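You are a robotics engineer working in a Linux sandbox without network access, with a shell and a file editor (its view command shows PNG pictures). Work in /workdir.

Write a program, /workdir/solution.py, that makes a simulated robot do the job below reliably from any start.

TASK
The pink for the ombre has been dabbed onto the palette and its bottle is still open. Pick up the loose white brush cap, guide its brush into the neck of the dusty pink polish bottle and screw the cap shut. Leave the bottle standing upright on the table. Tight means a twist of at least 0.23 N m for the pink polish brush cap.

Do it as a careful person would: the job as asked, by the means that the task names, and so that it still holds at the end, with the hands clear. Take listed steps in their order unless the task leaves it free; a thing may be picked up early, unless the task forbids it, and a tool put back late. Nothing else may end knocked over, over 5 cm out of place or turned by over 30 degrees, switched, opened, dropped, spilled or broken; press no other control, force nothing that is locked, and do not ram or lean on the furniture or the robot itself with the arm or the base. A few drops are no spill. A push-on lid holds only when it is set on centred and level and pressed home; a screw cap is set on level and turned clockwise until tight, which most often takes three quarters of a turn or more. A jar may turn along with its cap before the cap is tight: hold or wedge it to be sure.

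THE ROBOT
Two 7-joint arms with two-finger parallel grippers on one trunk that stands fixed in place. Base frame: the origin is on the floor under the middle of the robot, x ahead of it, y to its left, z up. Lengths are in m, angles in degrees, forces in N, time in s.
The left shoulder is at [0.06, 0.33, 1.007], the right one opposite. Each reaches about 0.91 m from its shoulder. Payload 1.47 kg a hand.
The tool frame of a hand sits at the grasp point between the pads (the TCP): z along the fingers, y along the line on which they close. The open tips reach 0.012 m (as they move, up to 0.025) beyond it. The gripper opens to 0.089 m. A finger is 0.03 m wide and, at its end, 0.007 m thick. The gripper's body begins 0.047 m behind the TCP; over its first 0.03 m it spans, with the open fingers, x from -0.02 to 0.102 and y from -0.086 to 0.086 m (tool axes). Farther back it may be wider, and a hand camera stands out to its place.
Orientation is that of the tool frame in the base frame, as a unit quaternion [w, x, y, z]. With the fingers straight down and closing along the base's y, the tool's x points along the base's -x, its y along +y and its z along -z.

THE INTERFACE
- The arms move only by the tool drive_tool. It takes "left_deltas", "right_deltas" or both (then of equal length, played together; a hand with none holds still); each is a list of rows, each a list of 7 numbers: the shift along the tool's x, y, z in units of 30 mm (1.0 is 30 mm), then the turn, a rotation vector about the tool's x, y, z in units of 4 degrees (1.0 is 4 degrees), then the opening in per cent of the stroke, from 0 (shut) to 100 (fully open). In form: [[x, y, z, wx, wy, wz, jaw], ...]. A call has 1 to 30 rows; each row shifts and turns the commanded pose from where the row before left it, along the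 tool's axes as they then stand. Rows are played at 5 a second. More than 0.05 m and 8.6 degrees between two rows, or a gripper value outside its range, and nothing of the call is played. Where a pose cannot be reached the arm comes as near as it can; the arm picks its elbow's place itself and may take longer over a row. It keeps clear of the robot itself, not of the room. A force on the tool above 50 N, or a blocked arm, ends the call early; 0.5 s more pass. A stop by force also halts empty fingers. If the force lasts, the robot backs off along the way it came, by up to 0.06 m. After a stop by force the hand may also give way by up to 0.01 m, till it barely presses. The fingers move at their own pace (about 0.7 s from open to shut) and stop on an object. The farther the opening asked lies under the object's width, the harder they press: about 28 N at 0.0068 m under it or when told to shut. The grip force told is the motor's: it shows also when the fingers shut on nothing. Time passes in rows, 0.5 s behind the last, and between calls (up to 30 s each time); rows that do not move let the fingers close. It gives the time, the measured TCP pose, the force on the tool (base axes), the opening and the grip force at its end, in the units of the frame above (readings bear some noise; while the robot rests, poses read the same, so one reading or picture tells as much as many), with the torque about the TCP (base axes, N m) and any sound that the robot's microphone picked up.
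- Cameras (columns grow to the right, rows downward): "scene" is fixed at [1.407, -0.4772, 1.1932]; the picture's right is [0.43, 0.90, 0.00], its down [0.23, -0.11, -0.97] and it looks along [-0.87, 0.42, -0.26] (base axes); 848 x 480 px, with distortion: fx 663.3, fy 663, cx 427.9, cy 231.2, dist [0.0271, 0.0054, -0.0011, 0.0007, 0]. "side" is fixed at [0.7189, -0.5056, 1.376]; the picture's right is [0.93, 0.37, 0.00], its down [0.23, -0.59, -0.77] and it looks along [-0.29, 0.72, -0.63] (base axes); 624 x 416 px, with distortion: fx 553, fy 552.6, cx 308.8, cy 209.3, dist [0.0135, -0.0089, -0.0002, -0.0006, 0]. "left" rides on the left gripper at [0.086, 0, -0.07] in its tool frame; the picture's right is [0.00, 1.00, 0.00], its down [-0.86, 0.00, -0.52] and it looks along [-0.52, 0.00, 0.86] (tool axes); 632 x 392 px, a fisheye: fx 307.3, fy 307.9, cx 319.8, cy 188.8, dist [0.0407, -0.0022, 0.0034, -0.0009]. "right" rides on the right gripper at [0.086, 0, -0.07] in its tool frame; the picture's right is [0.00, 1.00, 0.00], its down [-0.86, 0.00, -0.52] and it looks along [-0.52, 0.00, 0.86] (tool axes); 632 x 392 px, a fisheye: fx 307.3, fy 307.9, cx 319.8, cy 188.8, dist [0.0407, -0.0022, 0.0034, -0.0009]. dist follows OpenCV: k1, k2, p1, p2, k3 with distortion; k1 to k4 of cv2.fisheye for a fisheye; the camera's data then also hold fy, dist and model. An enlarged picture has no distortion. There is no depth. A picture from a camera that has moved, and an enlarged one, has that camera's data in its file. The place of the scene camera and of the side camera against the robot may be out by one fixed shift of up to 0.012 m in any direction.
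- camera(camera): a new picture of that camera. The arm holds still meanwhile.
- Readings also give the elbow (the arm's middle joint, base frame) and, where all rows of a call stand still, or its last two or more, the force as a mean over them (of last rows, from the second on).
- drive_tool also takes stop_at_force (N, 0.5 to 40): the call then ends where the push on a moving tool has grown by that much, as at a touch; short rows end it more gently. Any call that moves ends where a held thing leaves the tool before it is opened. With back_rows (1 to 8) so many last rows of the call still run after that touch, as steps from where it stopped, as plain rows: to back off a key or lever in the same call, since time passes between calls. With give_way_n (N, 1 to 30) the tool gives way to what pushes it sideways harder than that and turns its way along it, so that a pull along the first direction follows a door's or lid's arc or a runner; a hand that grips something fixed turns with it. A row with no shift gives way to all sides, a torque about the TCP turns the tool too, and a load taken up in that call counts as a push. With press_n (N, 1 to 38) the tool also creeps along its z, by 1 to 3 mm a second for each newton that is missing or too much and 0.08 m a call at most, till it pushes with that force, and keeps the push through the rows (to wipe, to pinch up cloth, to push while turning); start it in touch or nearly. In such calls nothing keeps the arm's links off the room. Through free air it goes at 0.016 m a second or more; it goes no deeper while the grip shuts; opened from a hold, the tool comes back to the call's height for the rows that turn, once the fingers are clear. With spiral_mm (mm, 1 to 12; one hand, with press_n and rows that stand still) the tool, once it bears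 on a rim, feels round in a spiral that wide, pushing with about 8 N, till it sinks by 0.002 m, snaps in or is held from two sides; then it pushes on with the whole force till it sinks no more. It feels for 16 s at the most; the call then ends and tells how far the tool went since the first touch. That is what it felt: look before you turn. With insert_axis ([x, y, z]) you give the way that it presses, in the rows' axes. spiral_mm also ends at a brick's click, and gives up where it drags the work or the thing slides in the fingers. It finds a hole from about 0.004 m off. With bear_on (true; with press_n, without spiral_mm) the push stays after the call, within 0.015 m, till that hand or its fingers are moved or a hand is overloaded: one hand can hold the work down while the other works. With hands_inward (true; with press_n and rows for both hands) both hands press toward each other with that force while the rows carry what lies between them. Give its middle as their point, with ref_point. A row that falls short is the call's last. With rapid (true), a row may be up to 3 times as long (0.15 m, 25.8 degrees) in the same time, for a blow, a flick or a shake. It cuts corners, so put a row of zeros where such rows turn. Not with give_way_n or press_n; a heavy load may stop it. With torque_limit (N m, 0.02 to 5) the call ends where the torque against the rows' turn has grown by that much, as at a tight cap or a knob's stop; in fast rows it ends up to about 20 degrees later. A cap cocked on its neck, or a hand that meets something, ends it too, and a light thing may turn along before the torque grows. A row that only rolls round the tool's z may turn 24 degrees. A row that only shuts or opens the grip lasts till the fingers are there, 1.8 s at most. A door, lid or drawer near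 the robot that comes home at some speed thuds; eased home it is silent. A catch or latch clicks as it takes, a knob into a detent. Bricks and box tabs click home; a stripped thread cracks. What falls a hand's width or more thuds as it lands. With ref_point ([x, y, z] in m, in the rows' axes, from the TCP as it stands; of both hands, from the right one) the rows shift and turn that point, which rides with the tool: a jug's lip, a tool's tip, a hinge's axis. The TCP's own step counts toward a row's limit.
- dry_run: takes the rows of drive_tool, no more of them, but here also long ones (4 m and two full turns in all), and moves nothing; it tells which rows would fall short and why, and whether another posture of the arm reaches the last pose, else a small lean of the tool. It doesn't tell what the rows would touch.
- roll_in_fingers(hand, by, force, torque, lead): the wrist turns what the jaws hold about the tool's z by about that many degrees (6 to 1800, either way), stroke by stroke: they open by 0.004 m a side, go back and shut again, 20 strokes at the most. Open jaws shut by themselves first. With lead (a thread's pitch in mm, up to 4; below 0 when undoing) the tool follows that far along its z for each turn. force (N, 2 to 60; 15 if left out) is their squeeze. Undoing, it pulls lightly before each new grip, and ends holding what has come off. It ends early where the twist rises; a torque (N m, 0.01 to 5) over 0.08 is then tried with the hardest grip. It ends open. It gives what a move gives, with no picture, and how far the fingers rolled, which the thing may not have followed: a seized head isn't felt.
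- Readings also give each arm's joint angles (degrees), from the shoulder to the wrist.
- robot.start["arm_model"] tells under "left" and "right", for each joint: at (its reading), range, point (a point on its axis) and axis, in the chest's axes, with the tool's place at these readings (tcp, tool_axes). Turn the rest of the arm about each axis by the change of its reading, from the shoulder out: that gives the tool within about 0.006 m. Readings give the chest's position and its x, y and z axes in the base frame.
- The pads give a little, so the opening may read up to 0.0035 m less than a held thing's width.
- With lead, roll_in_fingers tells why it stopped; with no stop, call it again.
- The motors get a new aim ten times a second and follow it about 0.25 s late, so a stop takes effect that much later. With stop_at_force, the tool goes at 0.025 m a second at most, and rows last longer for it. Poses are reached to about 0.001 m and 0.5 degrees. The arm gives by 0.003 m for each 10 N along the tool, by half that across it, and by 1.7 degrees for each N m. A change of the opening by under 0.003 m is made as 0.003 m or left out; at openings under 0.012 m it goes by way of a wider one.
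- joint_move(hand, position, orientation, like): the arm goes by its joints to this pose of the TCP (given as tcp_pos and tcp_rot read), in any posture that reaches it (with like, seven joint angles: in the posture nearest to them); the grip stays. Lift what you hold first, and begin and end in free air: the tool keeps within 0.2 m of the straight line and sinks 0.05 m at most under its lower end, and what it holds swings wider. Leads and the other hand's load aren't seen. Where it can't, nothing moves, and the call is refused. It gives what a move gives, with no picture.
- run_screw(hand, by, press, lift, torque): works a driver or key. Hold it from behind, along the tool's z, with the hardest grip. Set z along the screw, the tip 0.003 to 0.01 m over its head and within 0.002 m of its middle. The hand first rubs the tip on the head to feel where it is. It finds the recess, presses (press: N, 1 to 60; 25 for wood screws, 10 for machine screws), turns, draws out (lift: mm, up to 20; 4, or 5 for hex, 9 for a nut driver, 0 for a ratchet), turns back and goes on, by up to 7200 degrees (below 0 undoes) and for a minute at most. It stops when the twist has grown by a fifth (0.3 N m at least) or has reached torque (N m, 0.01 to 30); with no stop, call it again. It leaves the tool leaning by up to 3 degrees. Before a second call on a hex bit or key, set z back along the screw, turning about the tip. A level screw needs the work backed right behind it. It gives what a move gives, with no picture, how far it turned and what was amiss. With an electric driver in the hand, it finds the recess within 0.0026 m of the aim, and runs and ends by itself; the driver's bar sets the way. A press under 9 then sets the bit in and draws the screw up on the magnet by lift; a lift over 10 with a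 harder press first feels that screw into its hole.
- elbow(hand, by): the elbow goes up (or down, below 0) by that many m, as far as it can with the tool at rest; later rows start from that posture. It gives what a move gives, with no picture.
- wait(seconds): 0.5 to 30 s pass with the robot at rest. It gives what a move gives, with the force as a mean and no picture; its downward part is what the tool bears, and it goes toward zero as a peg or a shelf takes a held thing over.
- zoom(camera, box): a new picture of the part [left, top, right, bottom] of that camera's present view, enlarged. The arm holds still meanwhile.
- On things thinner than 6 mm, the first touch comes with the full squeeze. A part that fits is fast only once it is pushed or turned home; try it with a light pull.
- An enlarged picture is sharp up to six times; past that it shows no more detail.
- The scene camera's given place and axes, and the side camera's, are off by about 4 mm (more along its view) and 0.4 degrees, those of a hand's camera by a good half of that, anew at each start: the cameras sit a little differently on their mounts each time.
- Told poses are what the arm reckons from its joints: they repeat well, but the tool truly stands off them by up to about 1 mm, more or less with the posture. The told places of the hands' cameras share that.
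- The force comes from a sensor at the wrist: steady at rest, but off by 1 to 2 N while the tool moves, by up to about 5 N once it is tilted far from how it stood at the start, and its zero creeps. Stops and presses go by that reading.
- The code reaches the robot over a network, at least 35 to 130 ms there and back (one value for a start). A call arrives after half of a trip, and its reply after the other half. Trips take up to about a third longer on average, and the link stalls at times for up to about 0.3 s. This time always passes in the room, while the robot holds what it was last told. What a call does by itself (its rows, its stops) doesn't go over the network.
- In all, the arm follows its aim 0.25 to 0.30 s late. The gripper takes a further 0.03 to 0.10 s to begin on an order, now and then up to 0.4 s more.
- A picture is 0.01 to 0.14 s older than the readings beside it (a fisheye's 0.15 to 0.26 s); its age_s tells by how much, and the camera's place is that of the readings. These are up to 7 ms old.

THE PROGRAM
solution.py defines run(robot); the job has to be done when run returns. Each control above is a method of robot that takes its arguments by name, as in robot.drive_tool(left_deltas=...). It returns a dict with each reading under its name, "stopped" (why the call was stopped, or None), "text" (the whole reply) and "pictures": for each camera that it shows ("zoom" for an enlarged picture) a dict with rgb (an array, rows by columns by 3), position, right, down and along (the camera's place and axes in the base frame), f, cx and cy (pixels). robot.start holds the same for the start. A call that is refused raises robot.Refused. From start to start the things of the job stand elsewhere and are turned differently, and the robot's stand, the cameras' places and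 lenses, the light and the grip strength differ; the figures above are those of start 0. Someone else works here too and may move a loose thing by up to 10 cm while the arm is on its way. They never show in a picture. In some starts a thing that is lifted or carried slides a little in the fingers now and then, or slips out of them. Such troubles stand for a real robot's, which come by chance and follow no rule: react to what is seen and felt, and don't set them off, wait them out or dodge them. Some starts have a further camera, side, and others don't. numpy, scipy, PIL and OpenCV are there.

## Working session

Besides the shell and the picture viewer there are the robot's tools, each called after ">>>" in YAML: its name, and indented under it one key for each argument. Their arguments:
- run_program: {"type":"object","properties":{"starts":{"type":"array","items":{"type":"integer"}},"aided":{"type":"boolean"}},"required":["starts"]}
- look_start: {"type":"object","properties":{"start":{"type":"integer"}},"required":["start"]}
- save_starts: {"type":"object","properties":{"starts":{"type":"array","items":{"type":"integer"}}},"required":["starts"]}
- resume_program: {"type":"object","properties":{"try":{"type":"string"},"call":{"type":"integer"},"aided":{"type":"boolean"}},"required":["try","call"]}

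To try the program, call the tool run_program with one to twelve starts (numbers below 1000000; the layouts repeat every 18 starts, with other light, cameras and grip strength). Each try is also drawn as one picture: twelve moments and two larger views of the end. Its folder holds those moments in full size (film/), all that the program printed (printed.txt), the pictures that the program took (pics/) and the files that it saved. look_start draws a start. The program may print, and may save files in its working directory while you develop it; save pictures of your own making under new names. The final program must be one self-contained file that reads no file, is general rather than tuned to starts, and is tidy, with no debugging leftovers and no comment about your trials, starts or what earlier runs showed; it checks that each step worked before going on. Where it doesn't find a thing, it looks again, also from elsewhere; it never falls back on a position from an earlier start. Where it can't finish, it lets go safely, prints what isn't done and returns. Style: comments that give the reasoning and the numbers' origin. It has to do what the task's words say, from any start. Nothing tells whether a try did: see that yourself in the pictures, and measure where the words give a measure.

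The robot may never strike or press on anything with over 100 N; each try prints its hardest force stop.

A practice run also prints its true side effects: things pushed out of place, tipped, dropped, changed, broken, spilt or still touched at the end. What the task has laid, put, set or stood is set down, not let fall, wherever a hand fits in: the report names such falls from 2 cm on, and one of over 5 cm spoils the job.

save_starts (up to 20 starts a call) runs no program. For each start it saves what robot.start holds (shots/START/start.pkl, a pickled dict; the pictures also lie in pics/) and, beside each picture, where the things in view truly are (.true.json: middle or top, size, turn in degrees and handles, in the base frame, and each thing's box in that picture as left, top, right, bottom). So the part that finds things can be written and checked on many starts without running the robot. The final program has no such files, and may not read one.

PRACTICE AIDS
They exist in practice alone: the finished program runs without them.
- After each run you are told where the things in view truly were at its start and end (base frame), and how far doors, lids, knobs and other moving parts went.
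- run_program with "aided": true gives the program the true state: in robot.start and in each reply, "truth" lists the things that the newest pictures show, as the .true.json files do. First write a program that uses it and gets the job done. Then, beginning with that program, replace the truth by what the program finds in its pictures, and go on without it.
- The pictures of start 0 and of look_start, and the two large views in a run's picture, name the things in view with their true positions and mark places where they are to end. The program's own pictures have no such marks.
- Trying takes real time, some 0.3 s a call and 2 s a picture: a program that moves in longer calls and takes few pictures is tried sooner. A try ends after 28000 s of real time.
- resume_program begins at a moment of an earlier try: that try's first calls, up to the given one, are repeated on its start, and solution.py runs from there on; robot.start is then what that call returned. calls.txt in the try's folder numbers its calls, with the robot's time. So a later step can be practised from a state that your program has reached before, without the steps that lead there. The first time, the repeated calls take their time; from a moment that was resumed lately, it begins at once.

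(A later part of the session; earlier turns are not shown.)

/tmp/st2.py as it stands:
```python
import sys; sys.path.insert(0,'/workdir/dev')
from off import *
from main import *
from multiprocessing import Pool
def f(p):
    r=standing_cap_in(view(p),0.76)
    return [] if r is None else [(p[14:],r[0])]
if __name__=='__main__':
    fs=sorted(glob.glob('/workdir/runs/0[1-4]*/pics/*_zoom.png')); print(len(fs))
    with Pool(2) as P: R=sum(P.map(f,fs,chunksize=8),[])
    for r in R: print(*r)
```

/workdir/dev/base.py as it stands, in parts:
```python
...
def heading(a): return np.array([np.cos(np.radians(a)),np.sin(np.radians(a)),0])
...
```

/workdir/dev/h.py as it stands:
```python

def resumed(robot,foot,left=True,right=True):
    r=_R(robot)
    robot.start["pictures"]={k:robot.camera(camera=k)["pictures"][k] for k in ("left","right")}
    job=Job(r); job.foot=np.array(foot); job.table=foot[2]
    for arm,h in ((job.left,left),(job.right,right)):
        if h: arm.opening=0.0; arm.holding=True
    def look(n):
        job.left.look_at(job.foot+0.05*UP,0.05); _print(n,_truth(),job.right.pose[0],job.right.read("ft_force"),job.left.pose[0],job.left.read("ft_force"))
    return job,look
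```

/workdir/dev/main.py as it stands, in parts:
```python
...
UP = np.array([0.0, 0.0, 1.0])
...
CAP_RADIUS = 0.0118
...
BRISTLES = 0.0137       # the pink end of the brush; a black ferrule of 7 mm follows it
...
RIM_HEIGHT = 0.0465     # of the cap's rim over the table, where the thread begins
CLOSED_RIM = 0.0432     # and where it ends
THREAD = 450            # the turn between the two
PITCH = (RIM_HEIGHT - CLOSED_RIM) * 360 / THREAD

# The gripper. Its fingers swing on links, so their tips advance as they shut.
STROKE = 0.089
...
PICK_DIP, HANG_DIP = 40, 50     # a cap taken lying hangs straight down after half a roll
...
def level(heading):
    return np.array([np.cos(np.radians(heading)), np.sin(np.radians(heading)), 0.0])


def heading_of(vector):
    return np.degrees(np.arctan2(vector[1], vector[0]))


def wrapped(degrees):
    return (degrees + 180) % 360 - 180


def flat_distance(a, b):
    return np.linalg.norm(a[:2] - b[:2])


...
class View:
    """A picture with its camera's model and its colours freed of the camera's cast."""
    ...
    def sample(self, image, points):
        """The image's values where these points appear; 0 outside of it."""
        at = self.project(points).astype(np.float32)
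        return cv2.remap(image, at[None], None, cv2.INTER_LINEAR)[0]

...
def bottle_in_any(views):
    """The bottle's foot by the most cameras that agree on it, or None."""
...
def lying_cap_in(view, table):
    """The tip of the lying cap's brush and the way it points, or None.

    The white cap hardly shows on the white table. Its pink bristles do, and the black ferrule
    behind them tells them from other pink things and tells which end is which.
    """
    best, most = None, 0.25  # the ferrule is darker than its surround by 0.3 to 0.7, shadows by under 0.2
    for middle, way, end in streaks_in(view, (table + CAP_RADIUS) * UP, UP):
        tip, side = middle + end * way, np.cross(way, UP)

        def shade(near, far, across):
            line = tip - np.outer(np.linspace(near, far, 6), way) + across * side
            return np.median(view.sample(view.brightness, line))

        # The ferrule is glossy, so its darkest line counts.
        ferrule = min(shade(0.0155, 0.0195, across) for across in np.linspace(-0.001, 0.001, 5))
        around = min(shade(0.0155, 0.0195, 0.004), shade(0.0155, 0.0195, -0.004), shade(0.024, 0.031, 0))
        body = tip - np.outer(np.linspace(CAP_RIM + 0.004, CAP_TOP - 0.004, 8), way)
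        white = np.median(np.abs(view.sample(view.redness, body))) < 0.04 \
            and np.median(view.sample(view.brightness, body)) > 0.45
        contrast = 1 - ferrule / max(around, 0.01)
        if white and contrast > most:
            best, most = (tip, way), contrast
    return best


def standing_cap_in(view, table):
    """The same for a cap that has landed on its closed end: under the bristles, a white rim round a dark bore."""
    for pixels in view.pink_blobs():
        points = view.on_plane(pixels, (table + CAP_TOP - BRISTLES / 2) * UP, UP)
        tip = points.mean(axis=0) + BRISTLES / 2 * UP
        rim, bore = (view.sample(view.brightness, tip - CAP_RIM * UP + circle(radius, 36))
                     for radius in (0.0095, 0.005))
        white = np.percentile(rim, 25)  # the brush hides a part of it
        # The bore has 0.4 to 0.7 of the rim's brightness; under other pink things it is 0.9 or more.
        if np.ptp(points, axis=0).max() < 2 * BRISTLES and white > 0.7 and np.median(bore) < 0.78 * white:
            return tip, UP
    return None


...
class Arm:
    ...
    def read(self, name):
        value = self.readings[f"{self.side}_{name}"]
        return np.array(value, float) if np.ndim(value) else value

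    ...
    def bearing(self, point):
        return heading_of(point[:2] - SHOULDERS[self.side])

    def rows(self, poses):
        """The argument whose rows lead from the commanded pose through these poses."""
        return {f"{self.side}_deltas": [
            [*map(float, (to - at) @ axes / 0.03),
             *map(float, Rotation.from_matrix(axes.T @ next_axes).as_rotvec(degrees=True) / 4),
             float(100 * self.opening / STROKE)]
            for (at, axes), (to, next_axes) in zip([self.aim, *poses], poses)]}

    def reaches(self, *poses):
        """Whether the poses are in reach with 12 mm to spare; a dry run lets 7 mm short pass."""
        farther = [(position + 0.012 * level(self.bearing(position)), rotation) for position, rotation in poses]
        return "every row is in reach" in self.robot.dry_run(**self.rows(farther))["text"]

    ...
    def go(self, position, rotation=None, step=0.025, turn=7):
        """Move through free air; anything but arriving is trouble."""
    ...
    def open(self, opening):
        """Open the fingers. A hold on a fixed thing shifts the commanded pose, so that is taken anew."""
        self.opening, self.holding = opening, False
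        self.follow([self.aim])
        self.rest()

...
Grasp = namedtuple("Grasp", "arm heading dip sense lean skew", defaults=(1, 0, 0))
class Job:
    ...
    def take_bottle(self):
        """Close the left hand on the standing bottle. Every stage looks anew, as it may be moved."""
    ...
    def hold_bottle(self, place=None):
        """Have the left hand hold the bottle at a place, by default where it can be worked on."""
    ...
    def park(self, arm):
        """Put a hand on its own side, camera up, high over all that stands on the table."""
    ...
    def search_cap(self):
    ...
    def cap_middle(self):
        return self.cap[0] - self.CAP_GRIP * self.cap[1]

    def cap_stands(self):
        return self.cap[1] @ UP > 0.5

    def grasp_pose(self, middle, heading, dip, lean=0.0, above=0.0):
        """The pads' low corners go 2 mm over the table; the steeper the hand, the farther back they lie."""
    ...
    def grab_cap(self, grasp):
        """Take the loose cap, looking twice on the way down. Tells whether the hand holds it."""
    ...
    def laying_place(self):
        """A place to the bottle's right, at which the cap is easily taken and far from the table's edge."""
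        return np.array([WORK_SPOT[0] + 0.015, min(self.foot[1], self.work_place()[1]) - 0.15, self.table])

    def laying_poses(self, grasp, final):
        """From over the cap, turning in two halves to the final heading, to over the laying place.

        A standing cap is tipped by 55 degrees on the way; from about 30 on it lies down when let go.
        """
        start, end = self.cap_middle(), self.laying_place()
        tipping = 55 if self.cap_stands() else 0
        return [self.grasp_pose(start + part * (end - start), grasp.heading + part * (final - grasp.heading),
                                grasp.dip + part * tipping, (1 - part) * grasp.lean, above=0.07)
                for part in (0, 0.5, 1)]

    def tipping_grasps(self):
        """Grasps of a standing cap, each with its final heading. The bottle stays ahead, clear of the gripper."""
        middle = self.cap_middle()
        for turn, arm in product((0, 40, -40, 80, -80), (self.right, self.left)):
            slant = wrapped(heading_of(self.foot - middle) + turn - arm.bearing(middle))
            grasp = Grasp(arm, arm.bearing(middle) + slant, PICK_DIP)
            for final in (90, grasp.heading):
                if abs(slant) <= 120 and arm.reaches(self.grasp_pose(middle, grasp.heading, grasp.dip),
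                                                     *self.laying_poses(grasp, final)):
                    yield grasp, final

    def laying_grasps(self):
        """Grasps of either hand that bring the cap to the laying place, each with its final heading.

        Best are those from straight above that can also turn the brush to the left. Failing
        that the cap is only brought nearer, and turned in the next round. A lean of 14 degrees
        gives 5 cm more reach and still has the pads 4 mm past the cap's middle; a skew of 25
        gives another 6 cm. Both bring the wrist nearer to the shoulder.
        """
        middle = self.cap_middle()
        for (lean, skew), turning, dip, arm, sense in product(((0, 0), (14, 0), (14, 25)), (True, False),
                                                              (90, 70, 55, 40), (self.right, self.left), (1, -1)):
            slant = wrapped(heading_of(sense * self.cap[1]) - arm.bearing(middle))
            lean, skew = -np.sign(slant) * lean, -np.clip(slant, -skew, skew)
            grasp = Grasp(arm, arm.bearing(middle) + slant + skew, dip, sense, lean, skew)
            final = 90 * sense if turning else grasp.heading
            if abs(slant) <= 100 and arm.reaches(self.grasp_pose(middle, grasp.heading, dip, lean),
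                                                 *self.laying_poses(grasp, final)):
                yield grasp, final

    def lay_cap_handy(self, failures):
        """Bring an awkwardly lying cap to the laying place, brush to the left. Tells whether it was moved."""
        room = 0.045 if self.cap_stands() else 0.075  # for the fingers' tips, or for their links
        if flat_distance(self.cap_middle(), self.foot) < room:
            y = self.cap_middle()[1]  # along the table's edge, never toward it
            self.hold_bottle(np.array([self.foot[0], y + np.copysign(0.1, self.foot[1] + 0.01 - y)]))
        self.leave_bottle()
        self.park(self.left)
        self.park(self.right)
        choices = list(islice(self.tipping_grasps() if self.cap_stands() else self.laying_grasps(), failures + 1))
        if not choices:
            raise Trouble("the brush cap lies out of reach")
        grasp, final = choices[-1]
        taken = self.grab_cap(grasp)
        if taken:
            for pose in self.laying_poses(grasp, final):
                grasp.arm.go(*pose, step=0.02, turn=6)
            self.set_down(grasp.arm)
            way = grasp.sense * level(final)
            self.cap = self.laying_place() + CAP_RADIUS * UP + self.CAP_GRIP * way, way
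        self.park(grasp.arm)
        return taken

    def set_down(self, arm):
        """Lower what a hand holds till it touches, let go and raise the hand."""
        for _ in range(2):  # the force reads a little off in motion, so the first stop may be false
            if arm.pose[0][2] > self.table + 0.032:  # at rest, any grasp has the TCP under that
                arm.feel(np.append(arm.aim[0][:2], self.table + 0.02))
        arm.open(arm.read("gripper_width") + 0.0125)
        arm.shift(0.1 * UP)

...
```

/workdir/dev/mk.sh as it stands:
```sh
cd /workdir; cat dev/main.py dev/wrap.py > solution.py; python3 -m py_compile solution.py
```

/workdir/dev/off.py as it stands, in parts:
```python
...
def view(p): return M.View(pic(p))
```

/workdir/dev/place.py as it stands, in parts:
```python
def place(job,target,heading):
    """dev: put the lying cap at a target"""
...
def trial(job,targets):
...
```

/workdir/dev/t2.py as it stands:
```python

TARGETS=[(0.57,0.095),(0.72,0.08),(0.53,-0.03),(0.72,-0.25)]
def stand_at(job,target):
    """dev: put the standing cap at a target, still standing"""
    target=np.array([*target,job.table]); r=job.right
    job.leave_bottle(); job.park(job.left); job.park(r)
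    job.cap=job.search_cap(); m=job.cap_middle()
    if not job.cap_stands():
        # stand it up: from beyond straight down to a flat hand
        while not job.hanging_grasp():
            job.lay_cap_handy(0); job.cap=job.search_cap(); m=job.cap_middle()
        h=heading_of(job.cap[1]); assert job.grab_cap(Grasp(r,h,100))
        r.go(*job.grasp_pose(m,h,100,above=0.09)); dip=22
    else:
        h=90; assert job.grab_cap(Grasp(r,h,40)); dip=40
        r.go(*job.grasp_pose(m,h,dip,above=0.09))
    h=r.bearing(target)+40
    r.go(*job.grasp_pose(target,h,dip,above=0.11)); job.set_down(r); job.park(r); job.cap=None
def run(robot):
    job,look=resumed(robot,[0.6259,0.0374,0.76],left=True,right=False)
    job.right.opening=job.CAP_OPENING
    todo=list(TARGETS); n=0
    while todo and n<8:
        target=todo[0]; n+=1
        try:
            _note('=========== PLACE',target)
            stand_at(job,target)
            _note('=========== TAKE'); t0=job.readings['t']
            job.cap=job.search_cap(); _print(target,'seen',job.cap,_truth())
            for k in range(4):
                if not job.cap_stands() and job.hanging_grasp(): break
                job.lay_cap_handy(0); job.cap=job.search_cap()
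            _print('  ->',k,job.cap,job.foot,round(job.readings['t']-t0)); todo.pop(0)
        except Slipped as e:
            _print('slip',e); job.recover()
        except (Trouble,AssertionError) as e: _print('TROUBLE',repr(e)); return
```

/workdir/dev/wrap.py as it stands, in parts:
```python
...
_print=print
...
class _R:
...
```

View /tmp/m.png

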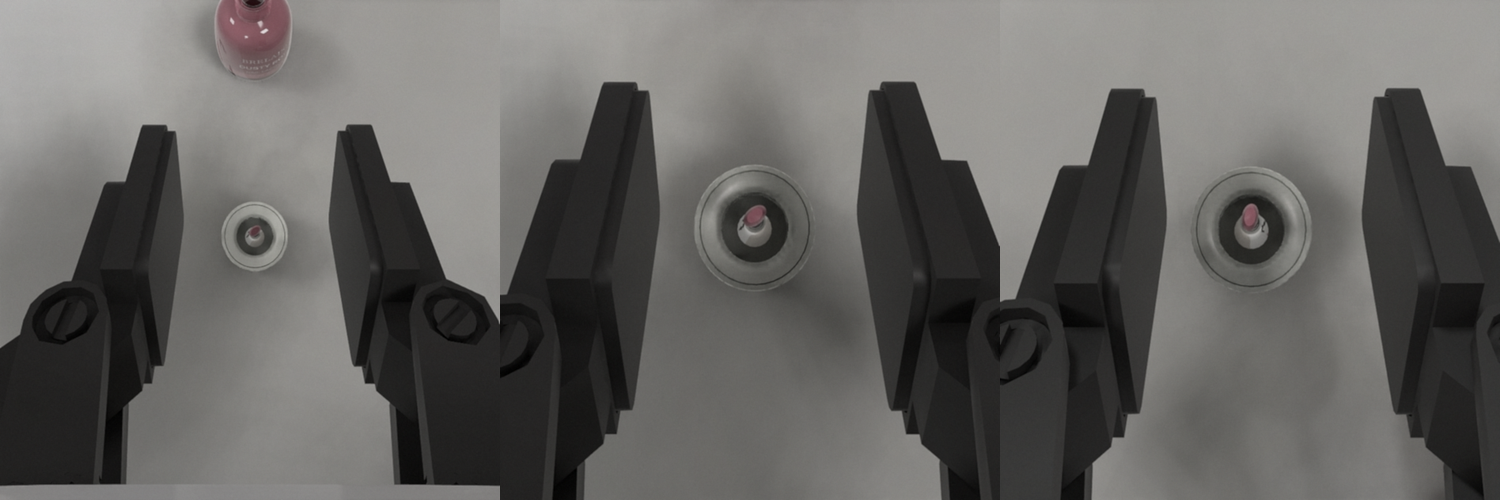

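```bash
cd /workdir && python3 - <<'E'
s=open('dev/main.py').read()
def rep(a,b):
    global s
    assert s.count(a)==1,(s.count(a),a)
    s=s.replace(a,b)
rep('''        # The bore has 0.4 to 0.7 of the rim's brightness; under other pink things it is 0.9 or more.
        if np.ptp(points, axis=0).max() < 2 * BRISTLES and white > 0.7 and np.median(bore) < 0.78 * white:''',
'''        # The bore has 0.4 to 0.7 of the rim's brightness; under other pink things it is 0.8 or more.
        if np.ptp(points, axis=0).max() < 2 * BRISTLES and white > SHADED_WHITE and np.median(bore) < 0.75 * white:''')
rep("and np.median(view.sample(view.brightness, body)) > 0.45","and np.median(view.sample(view.brightness, body)) > SHADED_WHITE")
rep('''PITCH = (RIM''','''SHADED_WHITE = 0.45     # the cap's least brightness, the table's being 1; under a hand it falls to 0.6
PITCH = (RIM''')
rep('''SHADED_WHITE = 0.45     # the cap's least brightness, the table's being 1; under a hand it falls to 0.6
PITCH = (RIM_HEIGHT - CLOSED_RIM) * 360 / THREAD
''','''PITCH = (RIM_HEIGHT - CLOSED_RIM) * 360 / THREAD
SHADED_WHITE = 0.45     # the cap's least brightness, the table's being 1; under a hand it falls to 0.6
''')
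rep('''        for turn, arm in product((0, 40, -40, 80, -80), (self.right, self.left)):
            slant = wrapped(heading_of(self.foot - middle) + turn - arm.bearing(middle))
            grasp = Grasp(arm, arm.bearing(middle) + slant, PICK_DIP)
            for final in (90, grasp.heading):
                if abs(slant) <= 120 and arm.reaches(self.grasp_pose(middle, grasp.heading, grasp.dip),
                                                     *self.laying_poses(grasp, final)):
                    yield grasp, final
''','''        for most, turning, turn, arm in product((80, 120), (True, False), (0, 40, -40, 80, -80),
                                                (self.right, self.left)):
            slant = wrapped(heading_of(self.foot - middle) + turn - arm.bearing(middle))
            grasp = Grasp(arm, arm.bearing(middle) + slant, PICK_DIP)
            final = 90 if turning else grasp.heading
            if abs(slant) <= most and arm.reaches(self.grasp_pose(middle, grasp.heading, grasp.dip),
                                                  *self.laying_poses(grasp, final)):
                yield grasp, final
''')
open('dev/main.py','w').write(s)
E
sed -i 's#0\[1-4\]\*#0[1-4]*#' /tmp/st2.py; python3 /tmp/st2.py | grep -v '04[1-4]_start129'; cat dev/main.py dev/wrap.py dev/h.py dev/t2.py > solution.py; python3 -m py_compile solution.py
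```

```text
1913
```

>>> resume_program:
  try: "041_start129"
  call: 171
  aided: true

```text
start 129: the program ran to its end; ended at 306 s after 69 calls; force stops 0; side effects: pink polish/cap is still touched; picture: runs/045_start129/film.png
truly, at the start (base frame, m): pink polish bottle middle [0.695, 0.074, 0.787], turned -100.0 degrees; red nail tip middle [0.775, 0.294, 0.79], turned -170.0 degrees; tip stand middle [0.78, 0.295, 0.775], turned -170.0 degrees; dotting tool middle [0.723, 0.44, 0.764], turned 179.0 degrees; liner brush middle [0.74, 0.445, 0.764], turned -178.0 degrees; bare nail tip middle [0.845, 0.3, 0.79], turned 175.0 degrees; tip stand middle [0.85, 0.3, 0.775], turned 175.0 degrees; acrylic palette middle [0.8, 0.004, 0.764], turned -82.0 degrees
truly, at the end (base frame, m): pink polish bottle middle [0.628, 0.036, 0.787], turned -114.0 degrees; pink polish brush cap middle [0.617, -0.026, 0.86], turned 44.0 degrees; ombre sponge middle [0.77, -0.125, 0.768]; acrylic palette middle [0.8, 0.004, 0.764], turned -82.0 degrees; red nail tip middle [0.775, 0.294, 0.79], turned -170.0 degrees; dotting tool middle [0.723, 0.44, 0.764], turned 179.0 degrees; tip stand middle [0.78, 0.295, 0.775], turned -170.0 degrees; liner brush middle [0.74, 0.445, 0.764], turned -178.0 degrees; top gel brush cap middle [0.925, -0.105, 0.803], turned -82.0 degrees; top gel bottle middle [0.925, -0.105, 0.787], turned -82.0 degrees; bare nail tip middle [0.845, 0.3, 0.79], turned 175.0 degrees; tip stand middle [0.85, 0.3, 0.775], turned 175.0 degrees; base gel brush cap middle [0.975, -0.035, 0.803], turned -102.0 degrees; bare nail tip middle [0.963, 0.067, 0.801], turned 175.0 degrees; base gel bottle middle [0.975, -0.035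, 0.787], turned -102.0 degrees; tip stand middle [0.968, 0.067, 0.785], turned 175.0 degrees
truly, parts that move: filter drawer slides from 0 (shut) to 132 (open) mm: -0 at the start, -0 to -0 on the way, -0 at the end; collector fan turns from 0 (shut) to 360 (open) degrees: 0 at the start, 0 to 0 on the way, 0 at the end; pump dish slides from 0 (shut) to 6 (open) mm: -0 at the start, -0 to -0 on the way, -0 at the end; long timer button slides from 0 (shut) to 3 (open) mm: -0 at the start, -0 to -0 on the way, -0 at the end; medium timer button slides from 0 (shut) to 3 (open) mm: -0 at the start, -0 to -0 on the way, -0 at the end; short timer button slides from 0 (shut) to 3 (open) mm: -0 at the start, -0 to -0 on the way, -0 at the end
(0.57, 0.095) seen (array([0.5692, 0.0938, 0.8275]), array([0., 0., 1.])) bottle=[0.628, 0.036, 0.787] yaw -114.0 tilt 0 cap=[0.569, 0.094, 0.793] yaw -10.0 tilt 180
TROUBLE Trouble('the right hand did not get to [ 0.645 -0.112  0.855]')
```

```bash
cd /workdir && sed -n '/=== TAKE/,$p' runs/045_start129/dev.log | grep -vE 'PRINT twist|joint_move|park|cap_in -> None|zoom' | cut -c1-420 | sed -n '12,60p'
```

```text
  #51 t=286.7 right n=1 p=[0.56, -0.3195, 0.9698] F=[-0.4, 0.1, 0.6] w=0.0353 g=0.1 q=[  25   24  -52  104   60   95 -133]
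  #52 t=287.6 right n=1 p=[0.5604, -0.3209, 0.9698] F=[-0.3, 0.4, 0.5] w=0.0353 g=0.0 q=[  24   24  -52  104   60   96 -133]
  #52 dry_run 'left hand would fall short: row 4 (row 4: the arm is stretched; short by 0.02 m and 12.0 degrees; no clear posture reaches the last pose from here; it does with the tool turned by [-11.0, -11.0, 1.0] '
  #52 dry_run 'every row is in reach'
> grab_cap ('right', np.float64(-4.851781252065187), 40, 1, 0, 0)
  #53 t=291.9 right n=17 p=[0.5623, 0.0934, 0.8796] F=[0.0, -0.2, 0.3] w=0.0353 g=0.0 q=[ 75  59 -35  62 157 -43 -99]
loose_cap_in -> (array([0.5701, 0.0923, 0.8275]), array([0., 0., 1.]))
  #55 t=293.3 right n=3 p=[0.5634, 0.0925, 0.8292] F=[0.1, -0.6, 0.2] w=0.0353 g=0.1 q=[ 74  63 -31  65 150 -39 -90]
loose_cap_in -> (array([0.5703, 0.0913, 0.8275]), array([0., 0., 1.]))
  #57 t=294.4 right n=1 p=[0.5634, 0.0915, 0.8205] F=[-0.4, -0.5, 0.1] w=0.0353 g=0.1 q=[ 74  64 -31  65 150 -38 -89]
  #58 t=296.6 right n=8 p=[0.5635, 0.0914, 0.7902] F=[-0.2, -0.4, 0.1] w=0.0353 g=0.1 q=[ 75  67 -31  65 149 -37 -86]
  #59 t=297.7 right n=1 p=[0.5635, 0.0914, 0.7904] F=[-0.1, -0.4, 0.3] w=0.0234 g=27.7 q=[ 75  67 -31  65 149 -37 -86]
  #60 t=298.8 right n=2 p=[0.5635, 0.0914, 0.7904] F=[-0.1, -0.3, 0.5] w=0.0234 g=27.6 q=[ 75  67 -31  65 149 -37 -86]
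< grab_cap True foot [0.6259 0.0374 0.76  ]
  #61 t=300.3 right n=4 p=[0.5635, 0.0909, 0.8596] F=[0.0, -0.5, -0.1] w=0.0234 g=28.0 q=[ 74  59 -30  65 150 -41 -93]
  #62 t=302.9 right n=10 p=[0.6061, -0.0132, 0.8609] F=[-0.3, 0.6, 0.2] w=0.0234 g=28.5 q=[  10   56   43   60  142  -53 -174]
  #63 t=304.1 right n=10 p=[0.6128, -0.0307, 0.8596] F=[-0.1, 0.1, -0.2] w=0.0234 g=27.8 q=[   3   78   88   52   97  -78 -175]
  #64 t=305.0 right n=1 p=[0.6126, -0.0305, 0.8596] F=[0.0, -0.1, 0.2] w=0.0234 g=28.0 q=[   3   78   88   52   98  -78 -175]
  #65 t=305.9 right n=8 p=[0.6125, -0.0309, 0.86] F=[0.1, 0.5, 0.7] w=0.0234 g=28.4 q=[   3   81   96   52   90  -82 -175]
< lay_cap_handy TROUBLE the right hand did not get to [ 0.645 -0.112  0.855]
```

```bash
cd /workdir && grep -E ' 29[89]\.[0-9] s' runs/045_start129/calls.txt; cat > /tmp/t3.py <<'E'

def run(robot):
    job,look=resumed(robot,[0.6259,0.0374,0.76],left=False,right=True)
    job.cap=(np.array([0.5703,0.0913,0.8275]),UP)
    g=Grasp(job.right,-4.85,40)
    for final in (90,-4.85):
        poses=job.laying_poses(g,final)
        _print(final,job.right.reaches(*poses), robot.dry_run(**job.right.rows(poses))['text'][:300])
E
cat dev/main.py dev/wrap.py dev/h.py /tmp/t3.py > solution.py
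```

```text
235 298.8 s drive_tool
```

>>> resume_program:
  try: "045_start129"
  call: 235

```text
start 129: the program ran to its end; ended at 299 s after 6 calls; force stops 0; side effects: none; picture: runs/046_start129/film.png
truly, at the start (base frame, m): pink polish bottle middle [0.695, 0.074, 0.787], turned -100.0 degrees; red nail tip middle [0.775, 0.294, 0.79], turned -170.0 degrees; tip stand middle [0.78, 0.295, 0.775], turned -170.0 degrees; dotting tool middle [0.723, 0.44, 0.764], turned 179.0 degrees; liner brush middle [0.74, 0.445, 0.764], turned -178.0 degrees; bare nail tip middle [0.845, 0.3, 0.79], turned 175.0 degrees; tip stand middle [0.85, 0.3, 0.775], turned 175.0 degrees; acrylic palette middle [0.8, 0.004, 0.764], turned -82.0 degrees
truly, at the end (base frame, m): pink polish bottle middle [0.633, 0.032, 0.787], turned -117.0 degrees; pink polish brush cap middle [0.654, -0.089, 0.793], turned 2.0 degrees; acrylic palette middle [0.8, 0.004, 0.764], turned -82.0 degrees; red nail tip middle [0.775, 0.294, 0.79], turned -170.0 degrees; dotting tool middle [0.723, 0.44, 0.764], turned 179.0 degrees; tip stand middle [0.78, 0.295, 0.775], turned -170.0 degrees; ombre sponge middle [0.77, -0.125, 0.768]; liner brush middle [0.74, 0.445, 0.764], turned -178.0 degrees; bare nail tip middle [0.845, 0.3, 0.79], turned 175.0 degrees; tip stand middle [0.85, 0.3, 0.775], turned 175.0 degrees; bare nail tip middle [0.962, 0.101, 0.801], turned -177.0 degrees; bare nail tip middle [0.963, 0.067, 0.801], turned 175.0 degrees; long timer button middle [0.94, 0.41, 0.865], slid to -0.0 (shut 0.0, open 0.003); bare nail tip middle [0.962, 0.135, 0.801], turned -179.0 degrees; tip stand middle [0.968, 0.101, 0.785], turned -177.0 degrees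; tip stand middle [0.968, 0.067, 0.785], turned 175.0 degrees
truly, parts that move: filter drawer slides from 0 (shut) to 132 (open) mm: -0 at the start, -0 to -0 on the way, -0 at the end; collector fan turns from 0 (shut) to 360 (open) degrees: 0 at the start, 0 to 0 on the way, 0 at the end; pump dish slides from 0 (shut) to 6 (open) mm: -0 at the start, -0 to -0 on the way, -0 at the end; long timer button slides from 0 (shut) to 3 (open) mm: -0 at the start, -0 to -0 on the way, -0 at the end; medium timer button slides from 0 (shut) to 3 (open) mm: -0 at the start, -0 to -0 on the way, -0 at the end; short timer button slides from 0 (shut) to 3 (open) mm: -0 at the start, -0 to -0 on the way, -0 at the end
90 False right hand would fall short: row 3 (row 3: joint 7 at its end (1 is at the shoulder); short by 0.089 m and 45.0 degrees; another posture of the arm reaches the last pose)
-4.85 False right hand would fall short: row 3 (row 3: the arm is stretched; short by 0.092 m and 23.0 degrees; another posture of the arm reaches the last pose)
```

```bash
cd /workdir && python3 - <<'E'
s=open('dev/main.py').read()
def rep(a,b):
    global s
    assert s.count(a)==1,(s.count(a),a)
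    s=s.replace(a,b)
rep('''        taken = self.grab_cap(grasp)
        if taken:
            for pose in self.laying_poses(grasp, final):
                grasp.arm.go(*pose, step=0.02, turn=6)
            self.set_down(grasp.arm)
            way = grasp.sense * level(final)
            self.cap = self.laying_place() + CAP_RADIUS * UP + self.CAP_GRIP * way, way
        self.park(grasp.arm)
        return taken
''','''        # Past a straight wrist the arm may arrive in another posture than foreseen, so ask again.
        moved = self.grab_cap(grasp) and grasp.arm.reaches(*self.laying_poses(grasp, final))
        if moved:
            for pose in self.laying_poses(grasp, final):
                grasp.arm.go(*pose, step=0.02, turn=6)
            way = grasp.sense * level(final)
            self.cap = self.laying_place() + CAP_RADIUS * UP + self.CAP_GRIP * way, way
        if grasp.arm.holding:
            self.set_down(grasp.arm)
        self.park(grasp.arm)
        return moved
''')
open('dev/main.py','w').write(s)
t=open('dev/t2.py').read()
t=t.replace("for k in range(4):","for k in range(6):").replace("job.lay_cap_handy(0); job.cap=job.search_cap()\n            _print","job.lay_cap_handy(k); job.cap=job.search_cap()\n            _print")
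open('dev/t2.py','w').write(t)
E
cat dev/t2.py | tail -16; cat dev/main.py dev/wrap.py dev/h.py dev/t2.py > solution.py; python3 -m py_compile solution.py
```

```text
    job.right.opening=job.CAP_OPENING
    todo=list(TARGETS); n=0
    while todo and n<8:
        target=todo[0]; n+=1
        try:
            _note('=========== PLACE',target)
            stand_at(job,target)
            _note('=========== TAKE'); t0=job.readings['t']
            job.cap=job.search_cap(); _print(target,'seen',job.cap,_truth())
            for k in range(6):
                if not job.cap_stands() and job.hanging_grasp(): break
                job.lay_cap_handy(k); job.cap=job.search_cap()
            _print('  ->',k,job.cap,job.foot,round(job.readings['t']-t0)); todo.pop(0)
        except Slipped as e:
            _print('slip',e); job.recover()
        except (Trouble,AssertionError) as e: _print('TROUBLE',repr(e)); return
```

>>> resume_program:
  try: "041_start129"
  call: 171
  aided: true

```text
start 129: the program ran to its end; ended at 432 s after 200 calls; force stops 0; side effects: none; picture: runs/047_start129/film.png
truly, at the start (base frame, m): pink polish bottle middle [0.695, 0.074, 0.787], turned -100.0 degrees; red nail tip middle [0.775, 0.294, 0.79], turned -170.0 degrees; tip stand middle [0.78, 0.295, 0.775], turned -170.0 degrees; dotting tool middle [0.723, 0.44, 0.764], turned 179.0 degrees; liner brush middle [0.74, 0.445, 0.764], turned -178.0 degrees; bare nail tip middle [0.845, 0.3, 0.79], turned 175.0 degrees; tip stand middle [0.85, 0.3, 0.775], turned 175.0 degrees; acrylic palette middle [0.8, 0.004, 0.764], turned -82.0 degrees
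truly, at the end (base frame, m): pink polish bottle middle [0.627, 0.036, 0.787], turned -114.0 degrees; red nail tip middle [0.775, 0.294, 0.79], turned -170.0 degrees; dotting tool middle [0.723, 0.44, 0.764], turned 179.0 degrees; tip stand middle [0.78, 0.295, 0.775], turned -170.0 degrees; liner brush middle [0.74, 0.445, 0.764], turned -178.0 degrees; purple gel nail tip middle [0.769, -0.474, 0.79], turned 170.0 degrees; tip stand middle [0.775, -0.475, 0.775], turned 170.0 degrees; bare nail tip middle [0.845, 0.3, 0.79], turned 175.0 degrees; filter drawer middle [0.858, -0.32, 0.802], slid to -0.0 (shut 0.0, open 0.132); pink polish brush cap middle [0.721, 0.083, 0.793], turned 13.0 degrees; ombre sponge middle [0.77, -0.125, 0.768]; pleated filter middle [0.873, -0.32, 0.806], turned -90.0 degrees; tip stand middle [0.85, 0.3, 0.775], turned 175.0 degrees; collector fan middle [0.874, -0.32, 0.782], turned to 0.0 degrees (shut 0.0, open 360.0); buffing block middle [0.78, -0.545, 0.772], turned -6.0 degrees; dust collector middle [0.885, -0.32, 0.793], turned -90.0 degrees
truly, parts that move: filter drawer slides from 0 (shut) to 132 (open) mm: -0 at the start, -0 to -0 on the way, -0 at the end; collector fan turns from 0 (shut) to 360 (open) degrees: 0 at the start, 0 to 0 on the way, 0 at the end; pump dish slides from 0 (shut) to 6 (open) mm: -0 at the start, -0 to -0 on the way, -0 at the end; long timer button slides from 0 (shut) to 3 (open) mm: -0 at the start, -0 to -0 on the way, -0 at the end; medium timer button slides from 0 (shut) to 3 (open) mm: -0 at the start, -0 to -0 on the way, -0 at the end; short timer button slides from 0 (shut) to 3 (open) mm: -0 at the start, -0 to -0 on the way, -0 at the end
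slip the right hand lost what it held
(0.57, 0.095) seen (array([0.5693, 0.0952, 0.8275]), array([0., 0., 1.])) bottle=[0.627, 0.036, 0.787] yaw -114.0 tilt 0 cap=[0.569, 0.096, 0.793] yaw -11.0 tilt 180
  -> 2 (array([ 0.6464, -0.0625,  0.7718]), array([0.0151, 0.9999, 0.    ])) [0.6259 0.0374 0.76  ] 75
(0.72, 0.08) seen (array([0.7204, 0.0816, 0.8275]), array([0., 0., 1.])) bottle=[0.627, 0.036, 0.787] yaw -114.0 tilt 0 cap=[0.721, 0.083, 0.793] yaw 13.0 tilt 180
TROUBLE Trouble('the brush cap lies out of reach')
```

```bash
cd /workdir && python3 - <<'E'
s=open('dev/main.py').read()
a=s.index("    def tipping_grasps(self):"); b=s.index("    def laying_grasps(self):")
s=s[:a]+'''    def tipping_grasps(self):
        """Grasps of a standing cap, each with its final heading. Best is the bottle ahead, clear of the gripper."""
        middle = self.cap_middle()
        for turn, turning, arm in product((0, 40, -40, 80, -80, 120, -120, 180), (True, False),
                                          (self.right, self.left)):
            slant = wrapped(heading_of(self.foot - middle) + turn - arm.bearing(middle))
            grasp = Grasp(arm, arm.bearing(middle) + slant, PICK_DIP)
            final = 90 if turning else grasp.heading
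            if abs(slant) <= 100 and arm.reaches(self.grasp_pose(middle, grasp.heading, grasp.dip),
                                                 *self.laying_poses(grasp, final)):
                yield grasp, final

'''+s[b:]
open('dev/main.py','w').write(s)
t=open('dev/t2.py').read()
t=t.replace("TARGETS=[(0.57,0.095),(0.72,0.08),(0.53,-0.03),(0.72,-0.25)]","TARGETS=[(0.72,0.08),(0.53,-0.03),(0.72,-0.25),(0.66,-0.02)]")
open('dev/t2.py','w').write(t)
E
cat dev/main.py dev/wrap.py dev/h.py dev/t2.py > solution.py; python3 -m py_compile solution.py
```

```text
(no output)
```

>>> resume_program:
  try: "041_start129"
  call: 171
  aided: true

```text
start 129: the program ran to its end; ended at 862 s after 644 calls; force stops 0; side effects: pink polish/cap on the floor; picture: runs/048_start129/film.png
truly, at the start (base frame, m): pink polish bottle middle [0.695, 0.074, 0.787], turned -100.0 degrees; red nail tip middle [0.775, 0.294, 0.79], turned -170.0 degrees; tip stand middle [0.78, 0.295, 0.775], turned -170.0 degrees; dotting tool middle [0.723, 0.44, 0.764], turned 179.0 degrees; liner brush middle [0.74, 0.445, 0.764], turned -178.0 degrees; bare nail tip middle [0.845, 0.3, 0.79], turned 175.0 degrees; tip stand middle [0.85, 0.3, 0.775], turned 175.0 degrees; acrylic palette middle [0.8, 0.004, 0.764], turned -82.0 degrees
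truly, at the end (base frame, m): pink polish bottle middle [0.624, 0.117, 0.787], turned -105.0 degrees; red nail tip middle [0.775, 0.294, 0.79], turned -170.0 degrees; dotting tool middle [0.723, 0.44, 0.764], turned 179.0 degrees; tip stand middle [0.78, 0.295, 0.775], turned -170.0 degrees; liner brush middle [0.74, 0.445, 0.764], turned -178.0 degrees; bare nail tip middle [0.845, 0.3, 0.79], turned 175.0 degrees; tip stand middle [0.85, 0.3, 0.775], turned 175.0 degrees; ombre sponge middle [0.776, -0.121, 0.768]; purple gel nail tip middle [0.769, -0.474, 0.79], turned 170.0 degrees; filter drawer middle [0.858, -0.32, 0.802], slid to -0.0 (shut 0.0, open 0.132); long timer button middle [0.94, 0.41, 0.865], slid to -0.0 (shut 0.0, open 0.003); tip stand middle [0.775, -0.475, 0.775], turned 170.0 degrees; pleated filter middle [0.873, -0.32, 0.806], turned -90.0 degrees; gel pot lid middle [0.95, 0.29, 0.785], turned -80.0 degrees; medium timer button middle [0.94, 0.498, 0.865], slid to -0.0 (shut 0.0, open 0.003); sweater gel pot middle [0.95, 0.29, 0.774], turned -80.0 degrees
truly, parts that move: filter drawer slides from 0 (shut) to 132 (open) mm: -0 at the start, -0 to -0 on the way, -0 at the end; collector fan turns from 0 (shut) to 360 (open) degrees: 0 at the start, 0 to 0 on the way, 0 at the end; pump dish slides from 0 (shut) to 6 (open) mm: -0 at the start, -0 to -0 on the way, -0 at the end; long timer button slides from 0 (shut) to 3 (open) mm: -0 at the start, -0 to -0 on the way, -0 at the end; medium timer button slides from 0 (shut) to 3 (open) mm: -0 at the start, -0 to -0 on the way, -0 at the end; short timer button slides from 0 (shut) to 3 (open) mm: -0 at the start, -0 to -0 on the way, -0 at the end; collector switch slides from 0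 (shut) to 16 (open) mm: 0 at the start, 0 to 0 on the way, 0 at the end; file switch slides from 0 (shut) to 12 (open) mm: -0 at the start, -0 to -0 on the way, -0 at the end
(0.72, 0.08) seen (array([0.7165, 0.0793, 0.8275]), array([0., 0., 1.])) bottle=[0.625, 0.039, 0.787] yaw -112.0 tilt 0 cap=[0.718, 0.08, 0.793] yaw -18.0 tilt 180
  -> 1 (array([ 0.6524, -0.0612,  0.7718]), array([ 0.0666,  0.9978, -0.    ])) [0.6259 0.0374 0.76  ] 44
(0.53, -0.03) seen (array([ 0.532 , -0.0246,  0.8275]), array([0., 0., 1.])) bottle=[0.625, 0.039, 0.787] yaw -112.0 tilt 0 cap=[0.528, -0.027, 0.793] yaw -17.0 tilt 180
  -> 1 (array([ 0.6491, -0.0622,  0.7718]), array([ 0.0319,  0.9995, -0.    ])) [0.6259 0.0374 0.76  ] 40
(0.72, -0.25) seen (array([ 0.7277, -0.2462,  0.8275]), array([0., 0., 1.])) bottle=[0.625, 0.039, 0.787] yaw -112.0 tilt 0 cap=[0.722, -0.247, 0.793] yaw -13.0 tilt 180
slip the right hand lost what it held
slip the right hand lost what it held
slip the right hand lost what it held
(0.72, -0.25) seen (array([ 0.727 , -0.2458,  0.8278]), array([0., 0., 1.])) bottle=[0.624, 0.117, 0.787] yaw -105.0 tilt 0 cap=[0.721, -0.246, 0.793] yaw -43.0 tilt 180
slip the right hand lost what it held
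slip the right hand lost what it held
TROUBLE Trouble('the brush cap was not found')
```

```bash
cd /workdir && grep -vE 'PRINT twist|joint_move|park|dry_run|cap_in -> None' runs/048_start129/dev.log | cut -c1-175 > /tmp/l.txt; grep -n -B5 -A0 '^> recover' /tmp/l.txt | grep -v '^--' | cut -c1-190; grep -n -A14 '^> recover' /tmp/l.txt | grep -E 'zoom' | awk '!s[$5$6$7$8$9$10$11$12$13$14]++' | cut -c1-190
```

```text
244-  #181 t=456.0 right n=2 p=[0.7221, -0.2551, 0.7889] F=[-0.2, 0.1, 0.4] w=0.0241 g=28.1 q=[  20   55  -38   86   90   73 -125]
245-< grab_cap True foot [0.6259 0.0374 0.76  ]
246-  #182 t=457.6 right n=4 p=[0.7217, -0.2553, 0.8587] F=[-0.3, 0.2, 0.1] w=0.0241 g=28.0 q=[  22   48  -41   88   86   76 -120]
247-  #183 t=459.4 right n=5 p=[0.684, -0.183, 0.8599] F=[-0.6, 0.1, -0.1] w=0.0 g=20.5 q=[  43   47  -52   86   63   70 -105] stopped in row 5 (right hand): the held thing left t
248-< lay_cap_handy TROUBLE the right hand lost what it held
249:> recover
348-  #262 t=530.1 right n=1 p=[0.6488, -0.1087, 0.7879] F=[0.4, -0.5, 1.5] w=0.0234 g=27.6 q=[ 56  58 -49  78  34  65 -84]
349-  #263 t=531.1 right n=2 p=[0.6487, -0.1087, 0.7879] F=[0.6, -0.6, 2.0] w=0.0234 g=28.1 q=[ 56  58 -49  78  34  65 -84]
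350-< grab_cap True foot [0.6259 0.0374 0.76  ]
351-  #264 t=532.6 right n=4 p=[0.6498, -0.1076, 0.8729] F=[-0.1, -0.2, -1.3] w=0.0164 g=2.1 q=[ 55  52 -51  73  29  74 -81]
352-  #265 t=533.1 right n=13 p=[0.6493, -0.1082, 0.8736] F=[-0.4, -0.3, -0.1] w=0.0 g=22.8 q=[ 56  52 -52  74  31  74 -82] stopped in row 1 (right hand): the held thing left the 
353:> recover
495-  #368 t=638.1 right n=8 p=[0.6456, -0.1073, 0.7874] F=[0.0, -0.5, 0.5] w=0.0357 g=0.2 q=[ 57  58 -50  79  36  65 -85] stopped in row 8 (right hand): the force on the tool cha
496-  #369 t=639.2 right n=1 p=[0.6447, -0.1068, 0.7878] F=[-0.4, -0.4, 1.6] w=0.0234 g=27.7 q=[ 57  58 -50  79  36  65 -85]
497-  #370 t=640.3 right n=2 p=[0.6447, -0.1068, 0.7878] F=[-0.3, -0.1, 1.8] w=0.0234 g=27.6 q=[ 57  58 -50  79  36  65 -85]
498-< grab_cap True foot [0.6265 0.0894 0.7601]
499-  #371 t=641.7 right n=4 p=[0.6478, -0.1073, 0.8736] F=[-0.1, -0.6, -0.2] w=0.0 g=21.8 q=[ 58  52 -54  75  31  73 -84] stopped in row 4 (right hand): the held thing left the t
500:> recover
650-  #473 t=774.8 right n=1 p=[0.7211, -0.2553, 0.7901] F=[-0.5, 0.1, 0.9] w=0.0241 g=27.8 q=[  22   53  -38   90   93   70 -125]
651-  #474 t=775.8 right n=2 p=[0.721, -0.2553, 0.7901] F=[-0.2, 0.1, 0.8] w=0.0241 g=28.1 q=[  22   53  -38   90   93   70 -125]
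652-< grab_cap True foot [0.6255 0.1149 0.7603]
653-  #475 t=777.5 right n=4 p=[0.7204, -0.2548, 0.8599] F=[-0.4, 0.1, 0.6] w=0.0 g=19.9 q=[  24   46  -42   92   88   72 -119] stopped in row 4 (right hand): the held thing left 
654-< lay_cap_handy TROUBLE the right hand lost what it held
655:> recover
691-  #501 t=807.7 right n=2 p=[0.7194, -0.2725, 0.7872] F=[0.0, -0.4, 0.4] w=0.0234 g=28.1 q=[  35   62  -51   71   47   68 -102]
692-< grab_cap True foot [0.6255 0.1149 0.7603]
693-  #502 t=809.3 right n=4 p=[0.7188, -0.2722, 0.8576] F=[-0.3, -0.3, -0.1] w=0.0234 g=27.9 q=[  36   57  -54   68   45   75 -100]
694-  #503 t=811.5 right n=15 p=[0.7002, -0.2308, 0.8574] F=[0.0, -0.3, 0.2] w=0.0 g=22.8 q=[ 45  58 -60  74  49  75 -54] stopped in row 8 (right hand): the held thing left the to
695-< lay_cap_handy TROUBLE the right hand lost what it held
696:> recover
263-  #195 zoom right bottle=[0.625, 0.039, 0.787] yaw -112.0 tilt 0 cap=[0.744, -0.163, 0.772] yaw -61.0 tilt 91
366-  #276 zoom right bottle=[0.625, 0.039, 0.787] yaw -112.0 tilt 0 cap=[0.621, 0.008, 0.772] yaw 135.0 tilt 91
513-  #382 zoom right bottle=[0.624, 0.093, 0.787] yaw -107.0 tilt 0 cap=[0.628, 0.033, 0.772] yaw -16.0 tilt 91
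669-  #487 zoom right bottle=[0.624, 0.117, 0.787] yaw -105.0 tilt 0 cap=[0.715, -0.294, 0.772] yaw -7.0 tilt 91
710-  #515 zoom right bottle=[0.624, 0.117, 0.787] yaw -105.0 tilt 0 cap=[0.716, -0.294, 0.842] yaw -6.0 tilt 91
```

View /workdir/runs/048_start129/film.png

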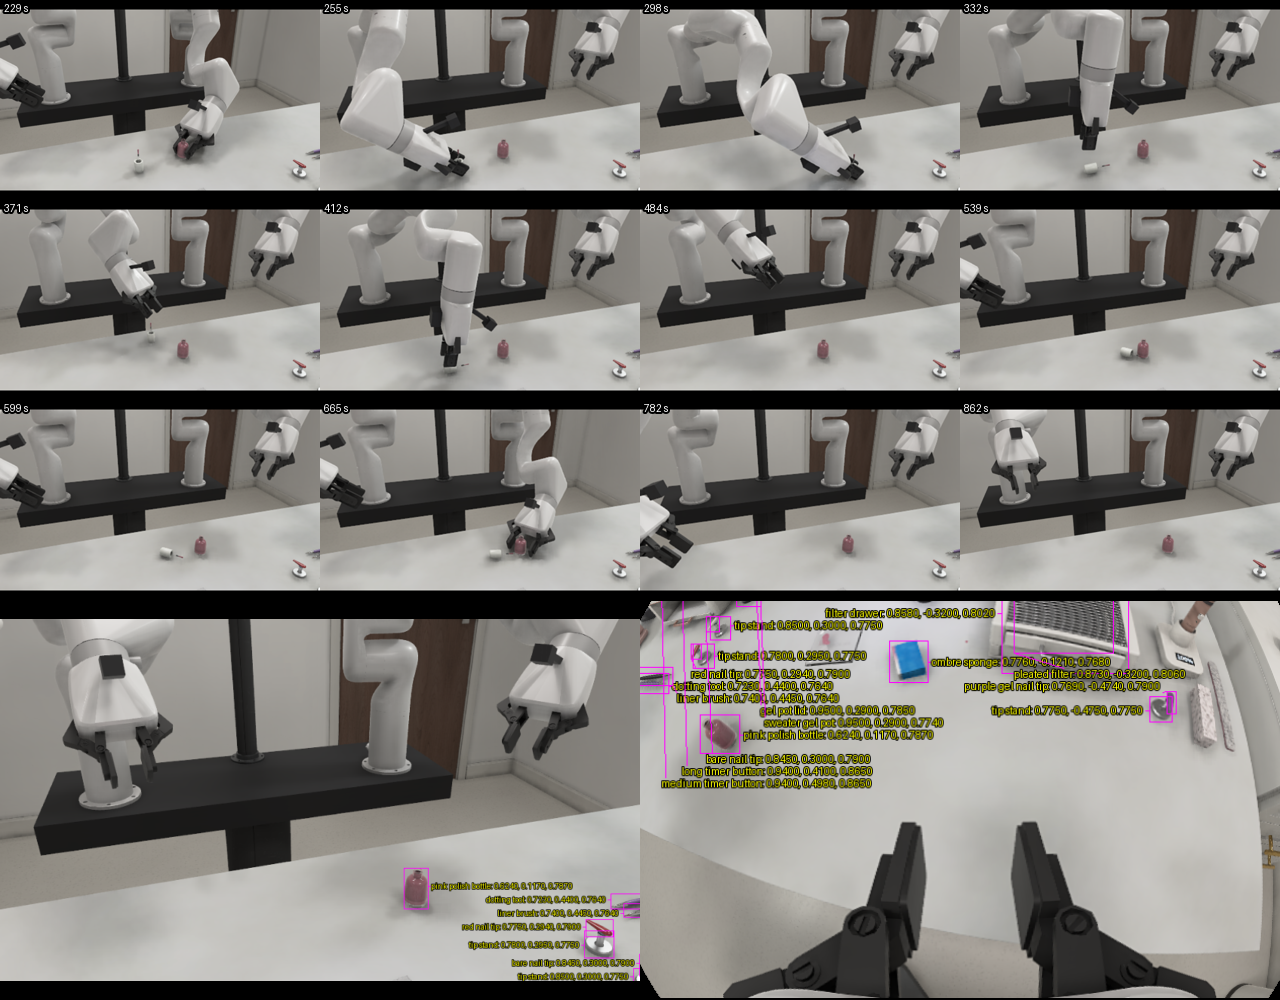

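```bash
cd /workdir && python3 - <<'E'
s=open('dev/main.py').read()
a=s.index("    def laying_poses(self"); b=s.index("    def tipping_grasps(self):")
s=s[:a]+'''    def laying_poses(self, grasp, final):
        """From over the cap, turning in two halves to the final heading, to over the laying place.

        A cap that falls rolls on, so it goes just over the sponge's 16 mm unless the bottle is in the
        way. A standing one is tipped by 55 degrees; from about 30 on it lies down when let go.
        """
        start, end = self.cap_middle(), self.laying_place()
        passing = min(flat_distance(point, self.foot) for point in np.linspace(start, end, 15))
        above = 0.025 if passing > 0.08 else 0.07
        tipping = 55 if self.cap_stands() else 0
        return [self.grasp_pose(start + part * (end - start), grasp.heading + part * (final - grasp.heading),
                                grasp.dip + part * tipping, (1 - part) * grasp.lean, above)
                for part in (0, 0.5, 1)]

'''+s[b:]
open('dev/main.py','w').write(s)
E
cp dev/t2.py dev/t_stand.py
cat > dev/t2.py <<'E'

def run(robot):
    r=_R(robot); job=Job(r)
    job.foot = bottle_in_any([View(picture) for picture in robot.start["pictures"].values()])
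    job.park(job.left); job.take_bottle(); job.hold_bottle()
    _print('foot',job.foot)
    f=job.foot
    trial(job,[((0.70,-0.27),-150),((0.56,-0.08),10),((f[0]+0.085,f[1]+0.01),-60),((0.76,-0.12),170),((f[0]-0.02,f[1]+0.12),-90),((0.52,-0.25),-100)])
E
cat dev/main.py dev/wrap.py dev/h.py dev/place.py dev/t2.py > solution.py; python3 -m py_compile solution.py
```

```text
(no output)
```

>>> run_program:
  starts: [130]
  aided: true

```text
start 130: the program ran to its end; ended at 916 s after 798 calls; force stops 0; side effects: pink polish is still touched; picture: runs/049_start130/film.png
truly, at the start (base frame, m): pink polish bottle middle [0.586, 0.058, 0.787], turned 162.0 degrees; pink polish brush cap middle [0.76, -0.165, 0.772], turned 90.0 degrees; ombre sponge middle [0.82, -0.175, 0.768]
truly, at the end (base frame, m): pink polish bottle middle [0.594, 0.011, 0.788], turned 164.0 degrees; pink polish brush cap middle [0.644, -0.12, 0.772], turned 90.0 degrees; ombre sponge middle [0.82, -0.175, 0.768]; acrylic palette middle [0.85, -0.046, 0.764], turned -82.0 degrees; red nail tip middle [0.825, 0.244, 0.79], turned -170.0 degrees; tip stand middle [0.83, 0.245, 0.775], turned -170.0 degrees; top gel brush cap middle [0.975, -0.155, 0.803], turned -82.0 degrees; top gel bottle middle [0.975, -0.155, 0.787], turned -82.0 degrees; filter drawer middle [0.908, -0.37, 0.802], slid to -0.0 (shut 0.0, open 0.132); pleated filter middle [0.923, -0.37, 0.806], turned -90.0 degrees; collector fan middle [0.924, -0.37, 0.782], turned to 0.0 degrees (shut 0.0, open 360.0); bare nail tip middle [0.895, 0.25, 0.79], turned 175.0 degrees; tip stand middle [0.9, 0.25, 0.775], turned 175.0 degrees; dust collector middle [0.935, -0.37, 0.793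], turned -90.0 degrees; base gel brush cap middle [1.025, -0.085, 0.803], turned -102.0 degrees; base gel bottle middle [1.025, -0.085, 0.787], turned -102.0 degrees
truly, parts that move: long timer button slides from 0 (shut) to 3 (open) mm: -0 at the start, -0 to -0 on the way, -0 at the end; filter drawer slides from 0 (shut) to 132 (open) mm: -0 at the start, -0 to -0 on the way, -0 at the end; collector fan turns from 0 (shut) to 360 (open) degrees: 0 at the start, 0 to 0 on the way, 0 at the end
foot [0.5873 0.0554 0.7602]
(0.7, -0.27) -150 NOT placed taken 20 [0.5881 0.0549 0.7604]
(0.56, -0.08) 10 placed taken 76 [0.5892 0.0562 0.7605]
(np.float64(0.6722544042085531), np.float64(0.06537857454099294)) -60 NOT placed taken 22 [0.59   0.0557 0.7607]
(0.76, -0.12) 170 placed taken 80 [0.5915 0.0564 0.7604]
(np.float64(0.5672544042085531), np.float64(0.17537857454099293)) -90 placed taken 102 [0.592  0.0571 0.7602]
(0.52, -0.25) -100 placed taken 144 [0.5947 0.0074 0.7604]
```

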